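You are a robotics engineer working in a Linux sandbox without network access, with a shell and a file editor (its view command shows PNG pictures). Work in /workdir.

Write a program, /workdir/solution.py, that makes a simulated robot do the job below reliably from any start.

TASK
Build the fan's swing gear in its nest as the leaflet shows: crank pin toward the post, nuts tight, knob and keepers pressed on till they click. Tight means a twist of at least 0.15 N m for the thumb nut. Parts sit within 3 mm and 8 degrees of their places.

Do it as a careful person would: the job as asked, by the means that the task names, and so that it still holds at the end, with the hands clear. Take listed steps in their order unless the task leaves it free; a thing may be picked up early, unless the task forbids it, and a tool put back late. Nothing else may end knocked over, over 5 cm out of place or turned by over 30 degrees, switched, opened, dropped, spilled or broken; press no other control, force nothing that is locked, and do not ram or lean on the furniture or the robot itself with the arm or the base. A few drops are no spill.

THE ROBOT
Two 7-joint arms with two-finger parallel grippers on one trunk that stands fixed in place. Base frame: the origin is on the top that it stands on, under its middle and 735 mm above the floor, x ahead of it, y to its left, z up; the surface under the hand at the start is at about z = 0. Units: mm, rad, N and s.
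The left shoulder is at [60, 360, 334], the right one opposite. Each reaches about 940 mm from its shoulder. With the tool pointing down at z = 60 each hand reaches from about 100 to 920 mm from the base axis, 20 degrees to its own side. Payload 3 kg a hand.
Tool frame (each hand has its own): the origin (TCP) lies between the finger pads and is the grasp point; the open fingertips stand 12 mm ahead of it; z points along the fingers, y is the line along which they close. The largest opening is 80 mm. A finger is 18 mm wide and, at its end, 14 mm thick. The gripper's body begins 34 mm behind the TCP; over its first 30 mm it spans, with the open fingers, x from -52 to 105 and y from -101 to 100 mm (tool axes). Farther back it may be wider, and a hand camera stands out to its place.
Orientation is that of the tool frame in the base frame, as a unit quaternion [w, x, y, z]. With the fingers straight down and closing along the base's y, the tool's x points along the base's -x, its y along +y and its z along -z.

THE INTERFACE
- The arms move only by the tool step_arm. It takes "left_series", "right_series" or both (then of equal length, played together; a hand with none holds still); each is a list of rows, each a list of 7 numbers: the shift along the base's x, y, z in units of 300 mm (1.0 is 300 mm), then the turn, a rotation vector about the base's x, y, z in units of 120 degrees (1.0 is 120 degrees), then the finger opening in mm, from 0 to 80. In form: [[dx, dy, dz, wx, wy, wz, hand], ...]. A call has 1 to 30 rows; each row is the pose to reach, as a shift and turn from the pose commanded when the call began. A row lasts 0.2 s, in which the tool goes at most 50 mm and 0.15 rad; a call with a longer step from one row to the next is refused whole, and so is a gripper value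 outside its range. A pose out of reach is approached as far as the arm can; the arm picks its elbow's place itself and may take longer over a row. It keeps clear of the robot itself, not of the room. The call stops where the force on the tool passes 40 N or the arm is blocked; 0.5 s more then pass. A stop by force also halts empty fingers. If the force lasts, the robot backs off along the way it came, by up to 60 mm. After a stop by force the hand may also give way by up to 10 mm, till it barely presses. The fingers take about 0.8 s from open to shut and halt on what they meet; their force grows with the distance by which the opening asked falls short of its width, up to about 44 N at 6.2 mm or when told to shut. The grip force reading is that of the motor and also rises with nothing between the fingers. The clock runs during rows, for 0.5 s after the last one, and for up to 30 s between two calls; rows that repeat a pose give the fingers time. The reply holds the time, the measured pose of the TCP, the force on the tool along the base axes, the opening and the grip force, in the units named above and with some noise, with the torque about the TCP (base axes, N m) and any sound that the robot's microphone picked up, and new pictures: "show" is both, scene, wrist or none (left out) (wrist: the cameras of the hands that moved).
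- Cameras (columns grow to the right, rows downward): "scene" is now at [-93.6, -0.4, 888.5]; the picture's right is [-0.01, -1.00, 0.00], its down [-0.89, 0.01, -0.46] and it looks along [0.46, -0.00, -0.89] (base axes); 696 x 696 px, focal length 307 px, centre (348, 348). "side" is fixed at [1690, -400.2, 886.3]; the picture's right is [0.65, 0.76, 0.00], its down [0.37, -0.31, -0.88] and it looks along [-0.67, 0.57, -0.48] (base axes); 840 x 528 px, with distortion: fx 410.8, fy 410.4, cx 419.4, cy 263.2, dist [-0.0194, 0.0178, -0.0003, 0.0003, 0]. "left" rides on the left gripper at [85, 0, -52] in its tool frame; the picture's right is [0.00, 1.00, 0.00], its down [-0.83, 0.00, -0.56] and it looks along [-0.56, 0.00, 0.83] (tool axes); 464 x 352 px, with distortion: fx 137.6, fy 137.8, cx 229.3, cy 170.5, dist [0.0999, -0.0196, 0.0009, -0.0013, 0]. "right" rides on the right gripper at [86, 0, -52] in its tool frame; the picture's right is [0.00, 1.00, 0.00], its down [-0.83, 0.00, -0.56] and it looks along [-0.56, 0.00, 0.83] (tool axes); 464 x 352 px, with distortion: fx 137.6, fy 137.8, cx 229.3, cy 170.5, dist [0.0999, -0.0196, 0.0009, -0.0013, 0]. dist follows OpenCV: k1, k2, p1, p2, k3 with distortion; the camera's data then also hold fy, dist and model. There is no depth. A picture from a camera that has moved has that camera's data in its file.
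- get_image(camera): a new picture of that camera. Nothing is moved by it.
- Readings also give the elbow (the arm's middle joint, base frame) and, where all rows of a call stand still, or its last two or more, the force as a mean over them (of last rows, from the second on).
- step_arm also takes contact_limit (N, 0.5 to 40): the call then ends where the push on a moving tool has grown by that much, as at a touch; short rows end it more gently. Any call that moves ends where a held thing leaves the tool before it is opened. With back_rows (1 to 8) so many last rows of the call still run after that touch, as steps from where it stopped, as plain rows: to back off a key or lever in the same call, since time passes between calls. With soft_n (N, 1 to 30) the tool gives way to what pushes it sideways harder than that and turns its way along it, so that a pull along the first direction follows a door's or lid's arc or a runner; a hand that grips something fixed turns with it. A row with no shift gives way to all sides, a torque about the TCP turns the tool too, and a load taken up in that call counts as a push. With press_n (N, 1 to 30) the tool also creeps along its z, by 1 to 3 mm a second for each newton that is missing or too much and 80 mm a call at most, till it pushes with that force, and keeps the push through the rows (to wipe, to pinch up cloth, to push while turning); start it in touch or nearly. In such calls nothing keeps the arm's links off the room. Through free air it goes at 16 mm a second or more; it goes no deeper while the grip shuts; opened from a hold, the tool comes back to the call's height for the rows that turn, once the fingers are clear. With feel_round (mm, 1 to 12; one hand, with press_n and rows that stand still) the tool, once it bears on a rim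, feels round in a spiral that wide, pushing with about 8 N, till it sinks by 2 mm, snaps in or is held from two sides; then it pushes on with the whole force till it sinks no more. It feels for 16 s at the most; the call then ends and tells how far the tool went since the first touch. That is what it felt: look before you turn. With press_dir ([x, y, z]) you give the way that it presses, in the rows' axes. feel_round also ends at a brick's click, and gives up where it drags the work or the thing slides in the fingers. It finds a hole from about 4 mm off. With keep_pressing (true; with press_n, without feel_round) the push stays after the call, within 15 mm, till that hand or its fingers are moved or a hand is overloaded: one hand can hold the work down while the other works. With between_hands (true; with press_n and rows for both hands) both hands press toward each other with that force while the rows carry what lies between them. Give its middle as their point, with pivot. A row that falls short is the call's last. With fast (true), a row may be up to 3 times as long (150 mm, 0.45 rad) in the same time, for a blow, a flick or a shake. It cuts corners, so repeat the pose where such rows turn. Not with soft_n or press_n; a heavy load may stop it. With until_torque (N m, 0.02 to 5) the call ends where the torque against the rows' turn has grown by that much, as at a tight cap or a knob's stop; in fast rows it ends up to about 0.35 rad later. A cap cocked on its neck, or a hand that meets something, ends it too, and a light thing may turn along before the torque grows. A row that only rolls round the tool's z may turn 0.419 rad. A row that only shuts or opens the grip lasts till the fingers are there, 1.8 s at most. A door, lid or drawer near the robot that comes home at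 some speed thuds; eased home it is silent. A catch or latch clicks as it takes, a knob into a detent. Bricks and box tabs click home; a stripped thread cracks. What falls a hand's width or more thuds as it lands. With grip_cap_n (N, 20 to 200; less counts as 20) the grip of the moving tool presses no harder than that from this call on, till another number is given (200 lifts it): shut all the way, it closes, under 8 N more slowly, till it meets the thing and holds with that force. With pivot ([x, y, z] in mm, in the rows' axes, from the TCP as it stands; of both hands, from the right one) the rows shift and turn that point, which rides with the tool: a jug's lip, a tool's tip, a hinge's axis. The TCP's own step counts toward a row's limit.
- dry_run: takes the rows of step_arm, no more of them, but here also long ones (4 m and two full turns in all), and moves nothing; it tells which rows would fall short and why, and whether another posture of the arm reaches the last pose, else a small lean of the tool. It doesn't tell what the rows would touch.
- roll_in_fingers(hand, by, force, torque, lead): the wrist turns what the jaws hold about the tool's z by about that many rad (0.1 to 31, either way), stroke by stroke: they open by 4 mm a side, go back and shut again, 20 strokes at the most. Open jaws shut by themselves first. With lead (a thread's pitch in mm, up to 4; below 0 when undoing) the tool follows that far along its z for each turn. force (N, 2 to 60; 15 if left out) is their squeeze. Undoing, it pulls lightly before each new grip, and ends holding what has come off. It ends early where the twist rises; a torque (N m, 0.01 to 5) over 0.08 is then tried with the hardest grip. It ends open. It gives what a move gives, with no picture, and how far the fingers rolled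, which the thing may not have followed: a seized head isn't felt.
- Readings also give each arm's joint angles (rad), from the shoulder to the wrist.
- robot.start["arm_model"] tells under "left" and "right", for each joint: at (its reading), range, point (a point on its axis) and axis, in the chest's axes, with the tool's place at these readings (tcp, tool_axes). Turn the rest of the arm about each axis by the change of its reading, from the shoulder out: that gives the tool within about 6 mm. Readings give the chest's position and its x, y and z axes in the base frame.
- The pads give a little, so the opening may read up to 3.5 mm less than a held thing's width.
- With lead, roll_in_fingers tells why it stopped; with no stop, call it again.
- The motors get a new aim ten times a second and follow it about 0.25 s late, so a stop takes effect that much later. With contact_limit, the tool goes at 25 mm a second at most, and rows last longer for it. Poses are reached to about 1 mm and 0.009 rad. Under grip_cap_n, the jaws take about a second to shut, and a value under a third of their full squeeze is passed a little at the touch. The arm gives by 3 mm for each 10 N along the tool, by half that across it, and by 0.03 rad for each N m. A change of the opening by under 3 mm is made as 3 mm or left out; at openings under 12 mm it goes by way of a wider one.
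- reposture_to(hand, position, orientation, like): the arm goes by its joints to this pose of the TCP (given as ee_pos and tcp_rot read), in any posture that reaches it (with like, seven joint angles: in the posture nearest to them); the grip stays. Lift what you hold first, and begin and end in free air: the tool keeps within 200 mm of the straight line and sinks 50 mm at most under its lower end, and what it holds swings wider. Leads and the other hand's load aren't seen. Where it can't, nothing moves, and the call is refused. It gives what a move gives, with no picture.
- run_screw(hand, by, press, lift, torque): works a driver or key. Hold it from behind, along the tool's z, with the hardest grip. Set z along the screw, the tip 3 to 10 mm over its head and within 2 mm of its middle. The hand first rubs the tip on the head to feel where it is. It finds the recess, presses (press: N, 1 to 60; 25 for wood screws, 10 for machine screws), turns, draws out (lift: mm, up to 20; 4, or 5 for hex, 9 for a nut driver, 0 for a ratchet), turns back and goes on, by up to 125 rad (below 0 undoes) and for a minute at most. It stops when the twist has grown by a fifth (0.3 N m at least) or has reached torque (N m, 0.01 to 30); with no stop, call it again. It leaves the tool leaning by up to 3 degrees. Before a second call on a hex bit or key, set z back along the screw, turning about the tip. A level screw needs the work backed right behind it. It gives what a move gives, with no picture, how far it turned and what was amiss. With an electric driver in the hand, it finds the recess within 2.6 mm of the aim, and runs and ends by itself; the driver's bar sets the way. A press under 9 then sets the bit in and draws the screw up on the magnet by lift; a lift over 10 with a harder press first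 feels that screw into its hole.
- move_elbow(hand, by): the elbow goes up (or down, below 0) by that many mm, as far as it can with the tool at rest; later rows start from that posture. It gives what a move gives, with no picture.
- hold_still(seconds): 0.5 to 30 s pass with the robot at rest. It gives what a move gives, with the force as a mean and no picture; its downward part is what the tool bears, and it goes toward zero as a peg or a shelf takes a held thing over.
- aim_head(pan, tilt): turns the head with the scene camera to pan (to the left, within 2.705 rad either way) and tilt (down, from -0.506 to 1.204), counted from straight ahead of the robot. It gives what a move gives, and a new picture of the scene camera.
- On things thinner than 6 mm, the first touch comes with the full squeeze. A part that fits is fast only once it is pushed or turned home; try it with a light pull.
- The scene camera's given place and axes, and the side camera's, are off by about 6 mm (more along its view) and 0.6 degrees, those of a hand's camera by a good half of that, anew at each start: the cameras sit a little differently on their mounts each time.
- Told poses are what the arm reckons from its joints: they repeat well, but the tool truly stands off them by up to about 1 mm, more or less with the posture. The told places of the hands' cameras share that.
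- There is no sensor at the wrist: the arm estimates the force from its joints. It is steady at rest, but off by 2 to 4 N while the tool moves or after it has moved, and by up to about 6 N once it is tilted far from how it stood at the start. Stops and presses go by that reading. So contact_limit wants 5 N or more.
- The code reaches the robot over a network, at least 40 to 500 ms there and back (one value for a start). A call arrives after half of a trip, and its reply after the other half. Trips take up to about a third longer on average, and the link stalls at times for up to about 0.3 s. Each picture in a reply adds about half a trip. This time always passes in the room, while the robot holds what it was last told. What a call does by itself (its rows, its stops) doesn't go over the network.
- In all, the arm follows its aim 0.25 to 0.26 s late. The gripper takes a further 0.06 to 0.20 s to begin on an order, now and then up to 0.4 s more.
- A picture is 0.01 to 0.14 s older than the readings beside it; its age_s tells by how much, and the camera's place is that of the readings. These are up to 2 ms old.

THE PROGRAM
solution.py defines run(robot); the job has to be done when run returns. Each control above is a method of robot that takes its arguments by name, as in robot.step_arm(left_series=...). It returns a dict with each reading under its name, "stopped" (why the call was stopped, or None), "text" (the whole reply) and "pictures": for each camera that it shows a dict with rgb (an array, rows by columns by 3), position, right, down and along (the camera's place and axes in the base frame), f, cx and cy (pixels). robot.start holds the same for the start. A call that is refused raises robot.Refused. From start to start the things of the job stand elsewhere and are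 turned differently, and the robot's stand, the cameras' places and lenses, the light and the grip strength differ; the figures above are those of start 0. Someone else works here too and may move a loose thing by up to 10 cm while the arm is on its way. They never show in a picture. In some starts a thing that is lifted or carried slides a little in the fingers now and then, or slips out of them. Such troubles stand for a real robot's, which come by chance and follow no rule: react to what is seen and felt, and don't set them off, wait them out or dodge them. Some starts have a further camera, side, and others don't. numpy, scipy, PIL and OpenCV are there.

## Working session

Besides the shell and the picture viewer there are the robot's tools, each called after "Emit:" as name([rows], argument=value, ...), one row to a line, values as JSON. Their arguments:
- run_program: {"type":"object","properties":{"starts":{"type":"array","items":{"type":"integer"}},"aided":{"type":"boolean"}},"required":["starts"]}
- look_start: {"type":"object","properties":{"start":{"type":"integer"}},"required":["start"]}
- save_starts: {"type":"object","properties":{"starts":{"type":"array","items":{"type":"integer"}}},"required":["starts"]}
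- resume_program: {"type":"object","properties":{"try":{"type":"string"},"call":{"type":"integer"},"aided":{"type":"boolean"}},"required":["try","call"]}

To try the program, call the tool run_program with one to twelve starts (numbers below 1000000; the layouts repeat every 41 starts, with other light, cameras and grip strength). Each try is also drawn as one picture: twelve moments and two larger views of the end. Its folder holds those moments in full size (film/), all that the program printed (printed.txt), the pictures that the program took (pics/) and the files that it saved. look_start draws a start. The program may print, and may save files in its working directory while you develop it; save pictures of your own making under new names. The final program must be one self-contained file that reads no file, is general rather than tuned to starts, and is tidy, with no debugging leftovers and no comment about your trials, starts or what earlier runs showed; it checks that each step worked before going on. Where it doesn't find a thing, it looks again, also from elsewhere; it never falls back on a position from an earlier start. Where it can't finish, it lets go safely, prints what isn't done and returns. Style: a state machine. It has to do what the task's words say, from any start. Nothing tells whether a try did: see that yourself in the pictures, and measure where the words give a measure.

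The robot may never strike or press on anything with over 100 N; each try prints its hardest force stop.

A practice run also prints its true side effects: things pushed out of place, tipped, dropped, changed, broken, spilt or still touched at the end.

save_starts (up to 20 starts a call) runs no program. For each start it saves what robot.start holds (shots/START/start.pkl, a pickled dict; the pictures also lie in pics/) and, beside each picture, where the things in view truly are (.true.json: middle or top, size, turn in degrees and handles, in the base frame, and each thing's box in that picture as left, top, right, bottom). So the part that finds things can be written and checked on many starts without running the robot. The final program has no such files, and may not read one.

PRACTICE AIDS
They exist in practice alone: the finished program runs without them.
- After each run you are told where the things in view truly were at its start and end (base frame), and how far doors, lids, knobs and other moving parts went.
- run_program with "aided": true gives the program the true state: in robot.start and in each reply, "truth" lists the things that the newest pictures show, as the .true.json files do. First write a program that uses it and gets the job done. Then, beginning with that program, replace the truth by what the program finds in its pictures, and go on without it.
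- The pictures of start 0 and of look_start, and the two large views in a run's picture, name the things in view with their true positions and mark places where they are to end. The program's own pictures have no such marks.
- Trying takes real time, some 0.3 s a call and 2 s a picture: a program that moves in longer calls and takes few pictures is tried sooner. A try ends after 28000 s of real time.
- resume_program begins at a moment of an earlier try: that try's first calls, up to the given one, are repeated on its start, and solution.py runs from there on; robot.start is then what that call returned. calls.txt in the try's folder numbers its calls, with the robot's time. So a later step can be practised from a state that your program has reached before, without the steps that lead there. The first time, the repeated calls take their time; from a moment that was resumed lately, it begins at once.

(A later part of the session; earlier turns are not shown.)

```bash
cd /workdir; ls; wc -l src/*.py dev/*.py; cat src/10_base.py src/20_kin.py src/30_shapes.py
```

```text
dev
dump.py
pics
runs
shots
solution.py
src
start0
  117 src/10_base.py
  114 src/20_kin.py
  159 src/30_shapes.py
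   91 src/35_parts.py
  201 src/40_arm.py
  191 src/50_vision.py
  141 src/60_cell.py
  120 src/80_plan.py
   39 dev/base0.py
   18 dev/cell0.py
   13 dev/col0.py
   25 dev/geo.py
   19 dev/harness.py
   38 dev/kin0.py
   13 dev/load.py
   48 dev/shapefit.py
   32 dev/simple.py
   12 dev/view.py
 1391 total
from functools import cached_property, lru_cache, partial
from itertools import product

import cv2
import numpy as np
from scipy import ndimage
from scipy.spatial.transform import Rotation

HANDS = ('left', 'right')
OTHER = {'left': 'right', 'right': 'left'}
UP = np.array([0.0, 0.0, 1.0])
DOWN = np.diag([-1.0, 1.0, -1.0])


class Trouble(Exception):
    """A step did not work; the state machine decides what to do about it."""


# ---------------------------------------------------------------- geometry

def vec(*values):
    return np.array(values, float)


def unit(v):
    return v / np.maximum(np.linalg.norm(v, axis=-1, keepdims=True), 1e-9)


def rad(degrees):
    return np.radians(degrees)


def wrap(angle):
    return (angle + np.pi) % (2 * np.pi) - np.pi


def turn_about(angle, i, j):
    matrix = np.zeros(np.shape(angle) + (3, 3)) + np.eye(3)
    matrix[..., i, i] = matrix[..., j, j] = np.cos(angle)
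    matrix[..., j, i] = np.sin(angle)
    matrix[..., i, j] = -np.sin(angle)
    return matrix


def rot_y(angle):
    return turn_about(angle, 2, 0)


def rot_z(angle):
    return turn_about(angle, 0, 1)


def rot_vec(v):
    return Rotation.from_rotvec(v).as_matrix()


def rot_log(matrix):
    return Rotation.from_matrix(matrix).as_rotvec()


class Pose:
    """A rigid placement: pose @ pose composes, pose(points) maps points."""

    def __init__(self, p=(0, 0, 0), R=np.eye(3)):
        self.p, self.R = np.array(p, float), np.array(R, float)

    def __matmul__(self, other):
        return Pose(self(other.p), self.R @ other.R)

    def __call__(self, points):
        return np.asarray(points, float) @ self.R.T + self.p

    def inv(self):
        return Pose(-self.p @ self.R, self.R.T)

    def shifted(self, by):
        return Pose(self.p + by, self.R)

    def raised(self, by):
        return self.shifted(UP * by)

    def turned(self, R, about):
        return Pose(about + R @ (self.p - about), R @ self.R)

    @property
    def axis(self):
        return self.R[:, 2]

    @property
    def yaw(self):
        return float(np.arctan2(self.R[1, 0], self.R[0, 0]))


def tool_pose(p, yaw, lean=0.0):
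    """Fingers down at p. At yaw 0 the camera looks ahead; a positive lean lifts the camera."""
    return Pose(p, rot_z(yaw) @ rot_y(lean) @ DOWN)


def tool_yaw(tool):
    return float(np.arctan2(-tool.R[0, 1], tool.R[1, 1]))


def angle_between(a, b):
    return float(np.arccos(np.clip(a @ b, -1, 1)))


def cheapest(options, extra_cost, slack=0.3, patience=120):
    """Branch and bound over (cost, option) pairs. extra_cost(option) gives (more cost, result) or None."""
    best_cost, best, left = np.inf, None, np.inf
    for cost, option in sorted(options, key=lambda pair: pair[0]):
        left -= 1
        if cost + slack >= best_cost or left < 0:
            break
        found = extra_cost(option)
        if found is not None and cost + found[0] < best_cost:
            best_cost, best, left = cost + found[0], found[1], patience
    return None if best is None else (best_cost, best)


# ---------------------------------------------------------------- the arms' kinematics
# Joint angles are those of the readings. The left arm is the right one's mirror image.

MIRROR = {'right': vec(1, 1, 1), 'left': vec(1, -1, 1)}
SHOULDER = vec(60, -360, 334)
JOINT_LOW = vec(-2.862, -1.728, -2.862, 0.105, -2.862, -0.576, -3.648)
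JOINT_HIGH = vec(2.862, 1.728, 2.862, 3.037, 2.862, 3.124, 2.077)
UPPER_ARM, FOREARM, ELBOW_OFFSET, WRIST_OFFSET, HAND_LENGTH = 316.0, 384.0, 82.5, 88.0, 207.0

# Capsules round the links: frame, one end, other end, radius, number of spheres that stand for it.
TRUNK_LINKS = [('base', (-70, 0, -274), (-10, 0, -274), 62, 2), ('base', (0, 0, -334), (0, 0, -50), 60, 7),
               ('shoulder', (0, -62, 0), (0, 62, 0), 58, 4), ('upper', (0, 0, 96), (0, 0, 246), 60, 4)]
ELBOW_LINKS = [('elbow', (0, -58, 0), (0, 58, 0), 55, 3), ('forearm', (0, 0, -310), (0, 0, -210), 57, 3)]
WRIST_LINKS = [('forearm', (0, 80, -200), (0, 80, -20), 32, 6), ('forearm', (0, -10, 0), (0, 70, 0), 48, 3),
               ('tool', (0, 0, -252), (0, 0, -140), 44, 4)]
HAND_LINKS = [('tool', (0, -73, -62), (0, 73, -62), 36, 6), ('tool', (78, 0, -69), (78, 0, -69), 33, 1),
              ('tool', (-12, 0, -85), (-12, 0, -59), 46, 2), ('tool', (0, -28, 8), (0, 28, 8), 12, 4)]
LINKS = TRUNK_LINKS + ELBOW_LINKS + WRIST_LINKS + HAND_LINKS
RADII = np.concatenate([[link[3]] * link[4] for link in LINKS]).astype(float)
ELBOW_FROM, WRIST_FROM, HAND_FROM = np.cumsum(
    [sum(link[4] for link in group) for group in (TRUNK_LINKS, ELBOW_LINKS, WRIST_LINKS)])


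def link_frames(q):
    """Origin and axes of each link of the right arm, for one or many postures."""
    q = np.asarray(q, float)
    shoulder = rot_z(q[..., 0]) @ rot_y(q[..., 1])
    upper = shoulder @ rot_z(q[..., 2])
    elbow = upper @ rot_y(q[..., 3])
    forearm = elbow @ rot_z(q[..., 4])
    wrist = forearm @ rot_y(q[..., 5])
    at_elbow = SHOULDER + upper @ vec(ELBOW_OFFSET, 0, UPPER_ARM)
    at_wrist = at_elbow + elbow @ vec(-ELBOW_OFFSET, 0, FOREARM)
    at_shoulder = SHOULDER + 0 * at_elbow
    return {'base': (at_shoulder, np.eye(3) + 0 * upper), 'shoulder': (at_shoulder, shoulder),
            'upper': (at_shoulder, upper), 'elbow': (at_elbow, elbow), 'forearm': (at_wrist, forearm),
            'tool': (at_wrist + wrist @ vec(-WRIST_OFFSET, 0, HAND_LENGTH), wrist @ rot_z(q[..., 6]))}


def forward(hand, q):
    """Position and axes of the tool."""
    p, R = link_frames(q)['tool']
    return p * MIRROR[hand], R * np.outer(MIRROR[hand], MIRROR[hand])


def arm_spheres(hand, q):
    frames = link_frames(q)
    centres = [frames[frame][0][..., None, :] + np.linspace(a, b, n) @ np.swapaxes(frames[frame][1], -1, -2)
               for frame, a, b, _, n in LINKS]
    return np.concatenate(centres, -2) * MIRROR[hand]


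def postures(hand, tool, step=0.04):
    """All postures that reach a tool pose, in closed form, sampled along the last joint."""
    p, R = tool.p * MIRROR[hand], tool.R * np.outer(MIRROR[hand], MIRROR[hand])
    q7 = np.arange(JOINT_LOW[6], JOINT_HIGH[6], step)
    wrist = R @ rot_z(-q7)
    line = p - HAND_LENGTH * R[:, 2] + WRIST_OFFSET * wrist[:, :, 0] - SHOULDER
    span, line = np.linalg.norm(line, axis=1), unit(line)
    upper, fore = np.hypot(ELBOW_OFFSET, UPPER_ARM), np.hypot(ELBOW_OFFSET, FOREARM)
    upper_bend, fore_bend = np.arctan2(ELBOW_OFFSET, UPPER_ARM), np.arctan2(ELBOW_OFFSET, FOREARM)
    across, along = (line * wrist[:, :, 0]).sum(1), line @ R[:, 2]
    found = []
    with np.errstate(invalid='ignore'):
        q4 = np.pi + upper_bend + fore_bend - np.arccos((upper ** 2 + fore ** 2 - span ** 2) / (2 * upper * fore))
        off_line = np.arccos((fore ** 2 + span ** 2 - upper ** 2) / (2 * fore * span)) + fore_bend
        for wrist_side in (1, -1):
            q6 = -np.arctan2(across, along) - wrist_side * np.arccos(np.cos(off_line) / np.hypot(across, along))
            forearm = wrist @ rot_y(-q6)
            z = forearm[:, :, 2]
            x = -unit(line - z * (line * z).sum(1)[:, None])
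            y = np.cross(z, x)
            q5 = np.arctan2((forearm[:, :, 0] * y).sum(1), (forearm[:, :, 0] * x).sum(1))
            arm = np.stack([x, y, z], -1) @ rot_y(-q4)
            for side in (1, -1):
                q1 = np.arctan2(side * arm[:, 1, 2], side * arm[:, 0, 2])
                q3 = np.arctan2(side * arm[:, 2, 1], -side * arm[:, 2, 0])
                found.append(np.stack([q1, side * np.arccos(arm[:, 2, 2]), q3, q4, q5, wrap(q6), q7], 1))
        found = np.vstack(found)
        return found[((found > JOINT_LOW) & (found < JOINT_HIGH)).all(1)]


def jacobian(hand, q):
    """Tool twist per joint, with 300 mm counted as one radian."""
    p, R = forward(hand, q + np.vstack([np.zeros(7), 1e-4 * np.eye(7)]))
    return np.hstack([(p[1:] - p[0]) / 300, rot_log(R[1:] @ R[0].T)]).T / 1e-4


def follow(hand, q, goal):
    """The postures along a straight tool move made with the least joint motion, or None."""
    path = [np.array(q, float)]
    for _ in range(80):
        p, R = forward(hand, path[-1])
        twist = np.r_[(goal.p - p) / 300, rot_log(goal.R @ R.T)]
        size = np.linalg.norm(twist)
        if size < 2e-3:
        J = jacobian(hand, path[-1])
        step = J.T @ np.linalg.solve(J @ J.T + 1e-5 * np.eye(6), twist * min(1, 0.08 / size))
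        if np.abs(step).max() > 0.6:
            break
        path.append(path[-1] + step)
    return None


def joint_margin(q):
    return np.minimum(q - JOINT_LOW, JOINT_HIGH - q).min(-1)


def sphere_gap(a, radii_a, b, radii_b):
    distance = np.linalg.norm(a[..., :, None, :] - b[..., None, :, :], axis=-1)
    return (distance - radii_a[:, None] - radii_b).min((-1, -2))


# ---------------------------------------------------------------- shapes

class Cylinder:
    """An upright cylinder with an optional bore."""

    def __init__(self, radius, z0, z1, at=(0, 0), bore=0.0):
        self.radius, self.z0, self.z1, self.at, self.bore = radius, z0, z1, vec(*at), bore

    def distance(self, points):
        r = np.hypot(points[..., 0] - self.at[0], points[..., 1] - self.at[1])
        out = np.maximum(r - self.radius, self.bore - r) if self.bore else r - self.radius
        along = np.maximum(self.z0 - points[..., 2], points[..., 2] - self.z1)
        return np.hypot(np.maximum(out, 0), np.maximum(along, 0)) + np.minimum(np.maximum(out, along), 0)

    def creases(self):
        return [circle(r, (*self.at, z)) for r in (self.radius, self.bore) if r for z in (self.z0, self.z1)]

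    def outline(self, eye):
        x, y = eye[:2] - self.at
        sides = np.arctan2(y, x) + vec(1, -1) * np.arccos(self.radius / max(self.radius, np.hypot(x, y)))
        feet = self.at + self.radius * np.stack([np.cos(sides), np.sin(sides)], 1)
        return [segment((*foot, self.z0), (*foot, self.z1)) for foot in feet]


class Box:
    """A box along the axes, with optional upright holes given as (x, y, radius)."""

    def __init__(self, x, y, z, holes=()):
        self.low, self.high = np.sort(np.array([x, y, z], float)).T
        self.holes = holes

    def distance(self, points):
        out = np.maximum(self.low - points, points - self.high)
        distance = np.linalg.norm(np.maximum(out, 0), axis=-1) + np.minimum(out.max(-1), 0)
        for x, y, radius in self.holes:
            distance = np.maximum(distance, radius - np.hypot(points[..., 0] - x, points[..., 1] - y))
        return distance

    def creases(self):
        corners = [np.where(pick, self.high, self.low) for pick in np.ndindex(2, 2, 2)]
        sides = [segment(corners[i], corners[i + bit]) for bit in (1, 2, 4) for i in range(8) if not i & bit]
        return sides + [circle(radius, (x, y, self.high[2])) for x, y, radius in self.holes]

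    def outline(self, eye):
        return []

    def grid(self, spacing):
        axes = [np.linspace(a, b, int((b - a) / spacing) + 2) for a, b in zip(self.low, self.high)]
        points = np.stack(np.meshgrid(*axes), -1).reshape(-1, 3)
        return points[self.distance(points) > -0.01]


def circle(radius, centre):
    a = np.linspace(0, 2 * np.pi, int(np.clip(6 * radius, 16, 64)), endpoint=False)
    return (centre + radius * np.stack([np.cos(a), np.sin(a), 0 * a], 1),
            np.stack([-np.sin(a), np.cos(a), 0 * a], 1))


def segment(a, b):
    a, b = vec(*a), vec(*b)
    count = int(min(np.linalg.norm(b - a) / 1.5, 32))
    along = (np.arange(count)[:, None] + 0.5) / max(count, 1)
    return a + along * (b - a), 0 * along + unit(b - a)


def joined(curves):
    return np.vstack([p for p, _ in curves]), np.vstack([t for _, t in curves])


class Shape:
    """A union of solids, with the edges that a camera can see of it."""

    def __init__(self, *solids):
        self.solids = solids

    def distance(self, points):
        return np.min([solid.distance(points) for solid in self.solids], 0)

    def all_creases(self):
        return joined([curve for solid in self.solids for curve in solid.creases()])

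    def is_crease(self, points, tangents):
        """False where the solids join flush, or the point lies inside."""
        u = unit(np.cross(tangents, (0.3, 0.5, 0.8)))
        a = np.linspace(0, 2 * np.pi, 16, endpoint=False)[:, None, None]
        share = (self.distance(points + 0.3 * (np.cos(a) * u + np.sin(a) * np.cross(tangents, u))) < 0).mean(0)
        return (np.abs(share - 0.5) > 0.15) & (share < 0.9) & (share > 0.1)

    @cached_property
    def creases(self):
        points, tangents = self.all_creases()
        keep = self.is_crease(points, tangents)
        return points[keep], tangents[keep]

    @cached_property
    def centre(self):
        return (self.creases[0].min(0) + self.creases[0].max(0)) / 2

    @cached_property
    def radius(self):
        return np.linalg.norm(self.creases[0] - self.centre, axis=1).max()

    def edges(self, eye):
        return joined([self.creases] + [curve for solid in self.solids for curve in solid.outline(eye)])


class Body:
    """A shape at a pose."""

    def __init__(self, shape, pose):
        self.shape, self.pose = shape, pose

    @property
    def centre(self):
        return self.pose(self.shape.centre)

    @property
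    def points(self):
        return self.pose(self.shape.creases[0])

    def distance(self, points):
        return self.shape.distance(self.pose.inv()(points))

    def gap(self, points, limit):
        """The least distance to some points, up to a limit."""
        near = points[np.linalg.norm(points - self.centre, axis=1) < self.shape.radius + limit]
        return self.distance(near).min(initial=limit)

    def hides(self, points, eye):
        """Which points lie behind this body as seen from eye."""
        points, eye = self.pose.inv()(points), self.pose.inv()(eye)
        toward, length = unit(eye - points), np.linalg.norm(eye - points, axis=1)
        travelled, hidden = np.full(len(points), 1.2), np.zeros(len(points), bool)
        live = np.flatnonzero(np.linalg.norm(np.cross(self.shape.centre - points, toward), axis=1) < self.shape.radius)
        while len(live):
            gap = self.shape.distance(points[live] + travelled[live, None] * toward[live])
            hidden[live] = gap < -0.15
            travelled[live] += np.maximum(gap, 1.5)
            live = live[~hidden[live] & (travelled[live] < length[live] - 25)]
        return hidden


def hand_solids(opening):
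    """The gripper in its tool frame: body, camera, the lump opposite it, and the fingers."""
    solids = [Box((-30, 30), (-101, 101), (-100, -34)), Box((70, 105), (-20, 20), (-75, -50)),
              Box((-52, -30), (-20, 20), (-90, -44))]
    for side in (1, -1):
        for x, y, z in ((9, (0, 14), (-6, 12)), (10, (3, 22), (-20, -6)), (11, (6, 27), (-34, -20))):
            solids.append(Box((-x, x), side * (opening / 2 + vec(*y)), z))
    return solids


@lru_cache
def hand_points(opening):
    """Points on the gripper's surface, in its tool frame."""
    solids = hand_solids(opening)
    return np.vstack([box.grid(6) for box in solids[:3]] + [box.grid(4) for box in solids[3:]])
```

```bash
cd /workdir; cat src/35_parts.py src/40_arm.py
```

```text
# ---------------------------------------------------------------- the parts
# The board's frame has its origin in the middle of the board's top; the case's frame is the same while
# the case sits in its nest. The post is toward -y. Each round part has its axis along its own z.

BOARD_TOP = 12.0
SPINDLE_Y, AXLE_Y, CRANK_Y, POST_Y, SLOT_Y, STUD_X, CRANK_THROW = 32.0, 6.0, -24.0, -88.0, 51.4, 41.0, 7.0
SIDES = (1, -1)

CASE = Shape(
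    Box((-29, 29), (-53, 63), (0, 12), holes=[(0, y, 2.7) for y in (SPINDLE_Y, AXLE_Y, CRANK_Y)]),
    Box((-29, 29), (-53, -50), (12, 26)), Box((-29, 29), (60, 63), (12, 26)), Box((-11, 11), (-99, -53), (0, 8)),
    Cylinder(6, 8, 52, (0, POST_Y)), Cylinder(2.9, 52, 66, (0, POST_Y)),
    *[Box((26 * s, 29 * s), y, (12, top)) for s in SIDES
      for y, top in (((-53, 46.9), 26), ((46.9, 55.9), 17.2), ((55.9, 63), 26))],
    *[Cylinder(r, z0, z1, (STUD_X * s, 0)) for s in SIDES for r, z0, z1 in ((8, 0, 45), (2.7, 45, 61))])
FIXTURES = [
    Shape(Box((-20, 20), (63.5, 77), (0, 10)), Box((-15, 15), (-113, -99.5), (0, 10)),
          *[Box((29.5 * s, 43 * s), y, (0, 10)) for s in SIDES for y in ((-50, -18), (8, 40))]),
    Shape(*[Box((x - 1, x + 1), (158, 182), (0, 12)) for x in (-88, -31)]),
    *[Shape(Box((x - 13, x + 13), (y - 13, y + 13), (0, 9))) for x, y in ((-90, 250), (-90, 320), (30, 240))],
    Shape(*[Box((-32, -18), (y - 4, y + 4), (0, 8)) for y in (-178.5, -221.5)]),
    Shape(Cylinder(3.7, 0, 3.5, (-100, -170)))]
BOARD = Shape(Box((-160, 160), (-420, 420), (-BOARD_TOP, 0)))
BOARD_SIDES = Shape(Box((-160, 160), (-420, 420), (-30, -7)))
LEAFLET, LEAFLET_PLACE = Shape(Box((0, 200), (-228, 228), (0, 305))), Pose((171, 0, -BOARD_TOP), rot_y(rad(29)))


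class Kind:
    """A kind of part.

    grip is the point that goes between the pads and width what they close on. entry is how far above its
    seat the part first meets anything. sides are the headings from which it can be gripped (None: any),
    and fits the turns about its z that leave it looking the same (None: any).
    """

    def __init__(self, name, colour, solids, grip, width, entry, sides=None, fits=None, two_ended=False, home=None):
        self.name, self.colour, self.shape = name, colour, Shape(*solids)
        self.grip, self.width, self.entry = vec(*grip), width, entry
        self.sides, self.fits, self.two_ended, self.home = sides, fits, two_ended, home


ALONG_X, ALONG_Y = rot_y(np.pi / 2), rot_z(-np.pi / 2)
SHAFT = Kind('worm shaft', 'grey', [Cylinder(6.8, -47, -31.5), Cylinder(3.8, -31.5, 36), Cylinder(5.5, -24, 24)],
             (0, 0, -41), 14, 11, home=Pose((-60, 170, 14), ALONG_X))
AXLE = Kind('idler axle', 'brass', [Cylinder(2.7, 0, 38.6)],
            (0, 0, 30), 5.5, 9, two_ended=True, home=Pose((-90, 320, 0)))
SPINDLE = Kind('clutch spindle', 'grey',
               [Cylinder(2.7, 0, 9), Cylinder(7.7, 9, 15), Cylinder(3.9, 15, 54.5), Cylinder(2.7, 54.5, 63)],
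               (0, 0, 42), 8, 9, home=Pose((-90, 250, 0)))
IDLER = Kind('idler gear', 'red', [Cylinder(18, 0, 6.2, bore=2.9), Cylinder(8.1, 6.2, 22.3, bore=2.9)],
             (0, 0, 18), 16, 30)
CRANK = Kind('crank gear', 'grey',
             [Cylinder(2.7, 0, 16), Cylinder(22.2, 16, 22), Cylinder(5.8, 22, 39.5), Cylinder(10.9, 39.5, 49.5),
              Cylinder(2.7, 49.5, 63.3, (CRANK_THROW, 0))],
             (0, 0, 43.5), 22, 15, fits=[0])
WORM_GEAR = Kind('worm gear', 'green', [Cylinder(14.1, 0, 6.1, bore=3.9), Cylinder(7.6, 6.1, 15.6, bore=3.9)],
                 (0, 0, 14), 15, 48)
SPRING = Kind('clutch spring', 'grey', [Cylinder(6.5, 0, 10, bore=5)], (0, 0, 8), 13, 32, two_ended=True)
LID = Kind('lid', 'grey',
           [Box((-63, 53), (-29, 29), (19, 22), holes=[(-SPINDLE_Y, 0, 4.6), (-CRANK_Y, 0, 11.7)]),
            Box((-63, -60), (-29, 29), (0, 19)), Box((50, 53), (-29, 29), (0, 19)),
            *[Box((-63, 53), (26 * s, 29 * s), (0, 19)) for s in SIDES],
            *[Box((-7, 7), (29 * s, 36 * s), (19, 22)) for s in SIDES],
            *[Cylinder(9, 19, 22, (0, STUD_X * s), bore=4.1) for s in SIDES]],
           (-23, 0, 13), 58, 21, sides=[0, 180], fits=[0])
NUT = Kind('thumb nut', 'brass', [Cylinder(6, 0, 4, bore=3.4), Cylinder(12.6, 4, 13, bore=3.4)], (0, 0, 9), 24.5, 13)
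LINK = Kind('link', 'dark',
            [Box((-23.5, 23.5), (-6, 6), (0, 5)), *[Cylinder(7.5, 0, 5, (28.5 * s, 0), bore=3.8) for s in SIDES]],
            (0, 0, 4.5), 12, 14, sides=[0, 180], fits=[0, 180], two_ended=True, home=Pose((-25, -200, 8), ALONG_Y))
KNOB = Kind('pull knob', 'grey', [Cylinder(10, 0, 6, bore=3), Cylinder(10, 6, 18)], (0, 0, 13), 20, 9)
KEEPER = Kind('keeper', 'blue', [Cylinder(6.5, 0, 6, bore=3), Cylinder(6.5, 6, 12)], (0, 0, 8), 13, 9)

# The leaflet's steps: each part and its seat in the case's frame.
STEPS = [(SHAFT, Pose((0, SLOT_Y, 21), ALONG_X)),
         (AXLE, Pose((0, AXLE_Y, 3))), (SPINDLE, Pose((0, SPINDLE_Y, 3))),
         (IDLER, Pose((0, AXLE_Y, 12))),
         (CRANK, Pose((0, CRANK_Y, 3), ALONG_Y)), (WORM_GEAR, Pose((0, SPINDLE_Y, 18))),
         (SPRING, Pose((0, SPINDLE_Y, 34))),
         (LID, Pose((0, 0, 26), ALONG_Y)),
         (NUT, Pose((STUD_X, 0, 48))), (NUT, Pose((-STUD_X, 0, 48))),
         (LINK, Pose((0, (CRANK_Y - CRANK_THROW + POST_Y) / 2, 52.3), ALONG_Y)),
         (KNOB, Pose((0, SPINDLE_Y, 57.5))),
         (KEEPER, Pose((0, CRANK_Y - CRANK_THROW, 57.3))), (KEEPER, Pose((0, POST_Y, 57.3)))]


class Part(Body):
    def __init__(self, kind, pose):
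        super().__init__(kind.shape, pose)
        self.kind = kind


# ---------------------------------------------------------------- moving the arms

REST = vec(0.1, -0.35, 0, 2.05, 0, 1.45, 0)
WITHDRAWN = {'left': vec(-0.55, -0.5, 0, 1.75, 0, 1.8, 0), 'right': vec(-0.1, -0.55, 0, 1.4, 0, 1.9, 0)}
MAST = np.vstack([np.linspace((0, 0, 0), (-110, 0, 900), 19), (10, 0, 40)])
MAST_RADII = np.r_[np.full(19, 48.0), 80.0]
FOOT_RADIUS, FOOT_HEIGHT = 100.0, 165.0
OWN_GAP, OTHER_GAP, ROOM_GAP = 24.0, 22.0, 24.0
SAFE_HEIGHT = 100.0


class Arm:
    """One arm: straight moves, changes of posture, and what room it has for them."""

    def __init__(self, cell, hand):
        self.cell, self.robot, self.hand = cell, cell.robot, hand
        self.aim = self.tool
        self.opening = 80.0
        self.load = np.zeros((0, 3))

    def reading(self, name):
        return self.cell.reply[f'{self.hand}_{name}']

    @property
    def tool(self):
        w, x, y, z = self.reading('tcp_rot')
        return Pose(self.reading('ee_pos'), Rotation.from_quat([x, y, z, w]).as_matrix())

    @property
    def q(self):
        return vec(*self.reading('joint angles'))

    @property
    def width(self):
        return self.reading('grip_width')

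    @property
    def force(self):
        return vec(*self.reading('ft_force'))

    @property
    def other(self):
        return self.cell.arms[OTHER[self.hand]]

    # -- room

    def room(self, q, other_q=None):
        """What is left, in mm, beyond the gaps to be kept from the robot, the wall and the leaflet."""
        q = np.atleast_2d(q)
        spheres = arm_spheres(self.hand, q)
        far, far_radii = spheres[:, WRIST_FROM:], RADII[WRIST_FROM:]
        moving, radii = spheres[:, ELBOW_FROM - 8:], RADII[ELBOW_FROM - 8:]
        other = arm_spheres(OTHER[self.hand], self.other.q if other_q is None else other_q)
        from_foot = np.hypot(far[..., 0] - SHOULDER[0], np.abs(far[..., 1]) + SHOULDER[1]) - FOOT_RADIUS
        foot = np.hypot(np.maximum(from_foot, 0), np.maximum(far[..., 2] - FOOT_HEIGHT, 0)) - far_radii
        gaps = [sphere_gap(spheres[:, :ELBOW_FROM], RADII[:ELBOW_FROM], far, far_radii) - OWN_GAP,
                sphere_gap(moving, radii, other, RADII) - OTHER_GAP,
                sphere_gap(moving, radii, MAST, MAST_RADII), foot.min(1),
                (self.cell.surroundings(moving) - radii).min(1) - ROOM_GAP,
                (spheres[:, ELBOW_FROM:HAND_FROM, 2] - RADII[ELBOW_FROM:HAND_FROM]).min(1) - 60]
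        return np.min(gaps, 0)

    def awkwardness(self, q, room):
        """Low for postures with the elbow up, far from joint ends, obstacles and a stretched arm."""
        q = np.atleast_2d(q)
        margins = np.minimum(q - JOINT_LOW, JOINT_HIGH - q)
        sideways = np.abs(link_frames(q)['upper'][1][:, 2, 1])
        return (3 * sideways + 0.25 * np.abs(q[:, 2]) + 0.25 * np.abs(q[:, 4]) + 0.05 * np.abs(q[:, 6] + 0.8)
                + 3 * np.maximum(1 - margins / 0.25, 0).sum(1) + 2 * np.maximum(1 - room / 25, 0)
                + 3 * np.maximum(1.1 - q[:, 3], 0))

    def posture_for(self, tool, rise=0.0):
        """The handiest way to reach a pose straight down from `rise` above it: (cost, posture up there), or None."""
        other_q = WITHDRAWN[OTHER[self.hand]]
        q = postures(self.hand, tool, 0.08)
        q = q[(joint_margin(q) > 0.04) & (q[:, 3] > 0.65) & (np.abs(q[:, 2]) < 1.7)]
        if not len(q):
            return None
        room = self.room(q, other_q)
        cost = self.awkwardness(q, room) + np.where(room > 0, 0, np.inf)
        cost += 0.05 * np.linalg.norm(q - self.q, axis=1)
        path = follow(self.hand, q[cost.argmin()], tool.raised(rise)) if np.isfinite(cost.min()) else None
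        if path is None or joint_margin(path).min() < 0.015 or self.room(path, other_q).min() < -4:
            return None
        return max(cost.min() - 0.6, 0), path[-1]

    # -- straight moves

    def rows(self, goal, step, hold, opening):
        shift, turn = goal.p - self.aim.p, rot_log(goal.R @ self.aim.R.T)
        count = int(np.clip(np.ceil(max(np.linalg.norm(shift) / step, np.linalg.norm(turn) / 0.12)), 1, 30 - hold))
        parts = np.minimum(np.arange(1, count + hold + 1) / count, 1)
        return [[*(shift * s / 300).tolist(), *(turn * s / np.radians(120)).tolist(), float(opening)] for s in parts]

    def move(self, goal, step=25.0, hold=0, opening=None, **options):
        """Moves straight to a pose. Returns whether the arm got there without a stop."""
        if opening is not None:
            self.opening = float(np.clip(opening, 0, 80))
        rows = self.rows(goal, step, hold, self.opening)
        reply = self.cell.note(self.robot.step_arm(**{f'{self.hand}_series': rows}, **options))
        arrived = not reply['stopped'] and 'out of reach' not in reply['text']
        self.aim = goal if arrived and 'press_n' not in options else self.tool
        return arrived

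    def reaches(self, *goals):
        rows = [self.rows(goal, 1e3, 0, self.opening)[-1] for goal in goals]
        return 'fall short' not in self.robot.dry_run(**{f'{self.hand}_series': rows})['text']

    def go(self, goal, step=25.0, **options):
        """A straight move through free air."""
        if not self.move(goal, step, **options):
            raise Trouble(f'the {self.hand} arm did not get through: {self.cell.reply["stopped"]}')

    def set_opening(self, opening, **options):
        self.move(self.aim, opening=opening, **options)

    # -- changes of posture

    def outline(self, q):
        """Points round the hand and what it holds, for one or many postures."""
        p, R = forward(self.hand, q)
        points = np.vstack([self.load] + [box.grid(60) for box in hand_solids(self.opening)])
        return p[..., None, :] + points @ np.swapaxes(R, -1, -2)

    def lowest(self, q):
        return self.outline(q)[..., 2].min(-1)

    def swing_is_free(self, a, b):
        """Whether the joints can run evenly from a to b with the hand and its load above the parts."""
        path = np.linspace(a, b, int(np.abs(b - a).max() / 0.06) + 3)
        p = forward(self.hand, path)[0]
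        if np.linalg.norm(np.cross(p - p[0], unit(p[-1] - p[0])), axis=1).max() > 180:
            return False
        low = self.lowest(path)
        if p[:, 2].min() < p[[0, -1], 2].min() - 35 or low.min() < min(SAFE_HEIGHT, low[0], low[-1]) - 6:
            return False
        room = self.room(path)
        return room.min() >= min(0, room[0], room[-1]) - 3

    def route(self, goal):
        """A chain of free swings to a posture, found by growing a random tree from each end."""
        if self.swing_is_free(self.q, goal):
            return [goal]
        random = np.random.default_rng(0)
        trees = [[[self.q]], [[goal]]]
        for attempt in range(3000):
            own, other = trees[attempt % 2], trees[1 - attempt % 2]
            chain = own[random.integers(len(own))]
            toward = REST if random.random() < 0.6 else other[random.integers(len(other))][-1]
            q = chain[-1] + (toward - chain[-1]) * random.random() * (random.random(7) < 0.7)
            q = np.clip(q + random.normal(0, random.choice([0.05, 0.2, 0.5]), 7), JOINT_LOW + 0.1, JOINT_HIGH - 0.1)
            if q[3] < 0.7 or self.room(q)[0] < 0 or self.lowest(q) < SAFE_HEIGHT:
                continue
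            if self.swing_is_free(chain[-1], q):
                own.append(chain + [q])
                match = min(other, key=lambda branch: np.linalg.norm(branch[-1] - q))
                if self.swing_is_free(q, match[-1]):
                    whole = own[-1] + match[::-1]
                    return self.shortened(whole[::-1] if attempt % 2 else whole)
        raise Trouble(f'no way for the {self.hand} arm')

    def shortened(self, chain):
        stops, at = [], 0
        while at < len(chain) - 1:
            at = next((i for i in range(len(chain) - 1, at + 1, -1) if self.swing_is_free(chain[at], chain[i])), at + 1)
            stops.append(chain[at])
        return stops

    def swing(self, goal):
        """Goes by the joints to a posture."""
        if np.abs(goal - self.q).max() < 0.02:
            return
        for q in self.route(goal):
            p, R = forward(self.hand, q)
            x, y, z, w = Rotation.from_matrix(R).as_quat().tolist()
            try:
                reply = self.cell.note(self.robot.reposture_to(
                    hand=self.hand, position=p.tolist(), orientation=[w, x, y, z], like=q.tolist()))
            except self.robot.Refused as refusal:
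                raise Trouble(f'the {self.hand} arm refused a posture: {refusal}') from None
            self.aim = self.tool if reply['stopped'] else Pose(p, R)
            if reply['stopped']:
                raise Trouble(f'the {self.hand} arm was stopped: {reply["stopped"]}')

    def rise(self):
        """Lifts the hand and what it holds above everything on the table."""
        missing = SAFE_HEIGHT - self.lowest(self.q)
        if missing > 3:
            self.go(self.aim.raised(missing))

    def withdraw(self):
        self.rise()
        self.swing(WITHDRAWN[self.hand])

    def travel(self, goal):
        """Goes to a posture over the table, after the other arm has made way."""
        self.other.withdraw()
        self.rise()
        self.swing(goal)
```

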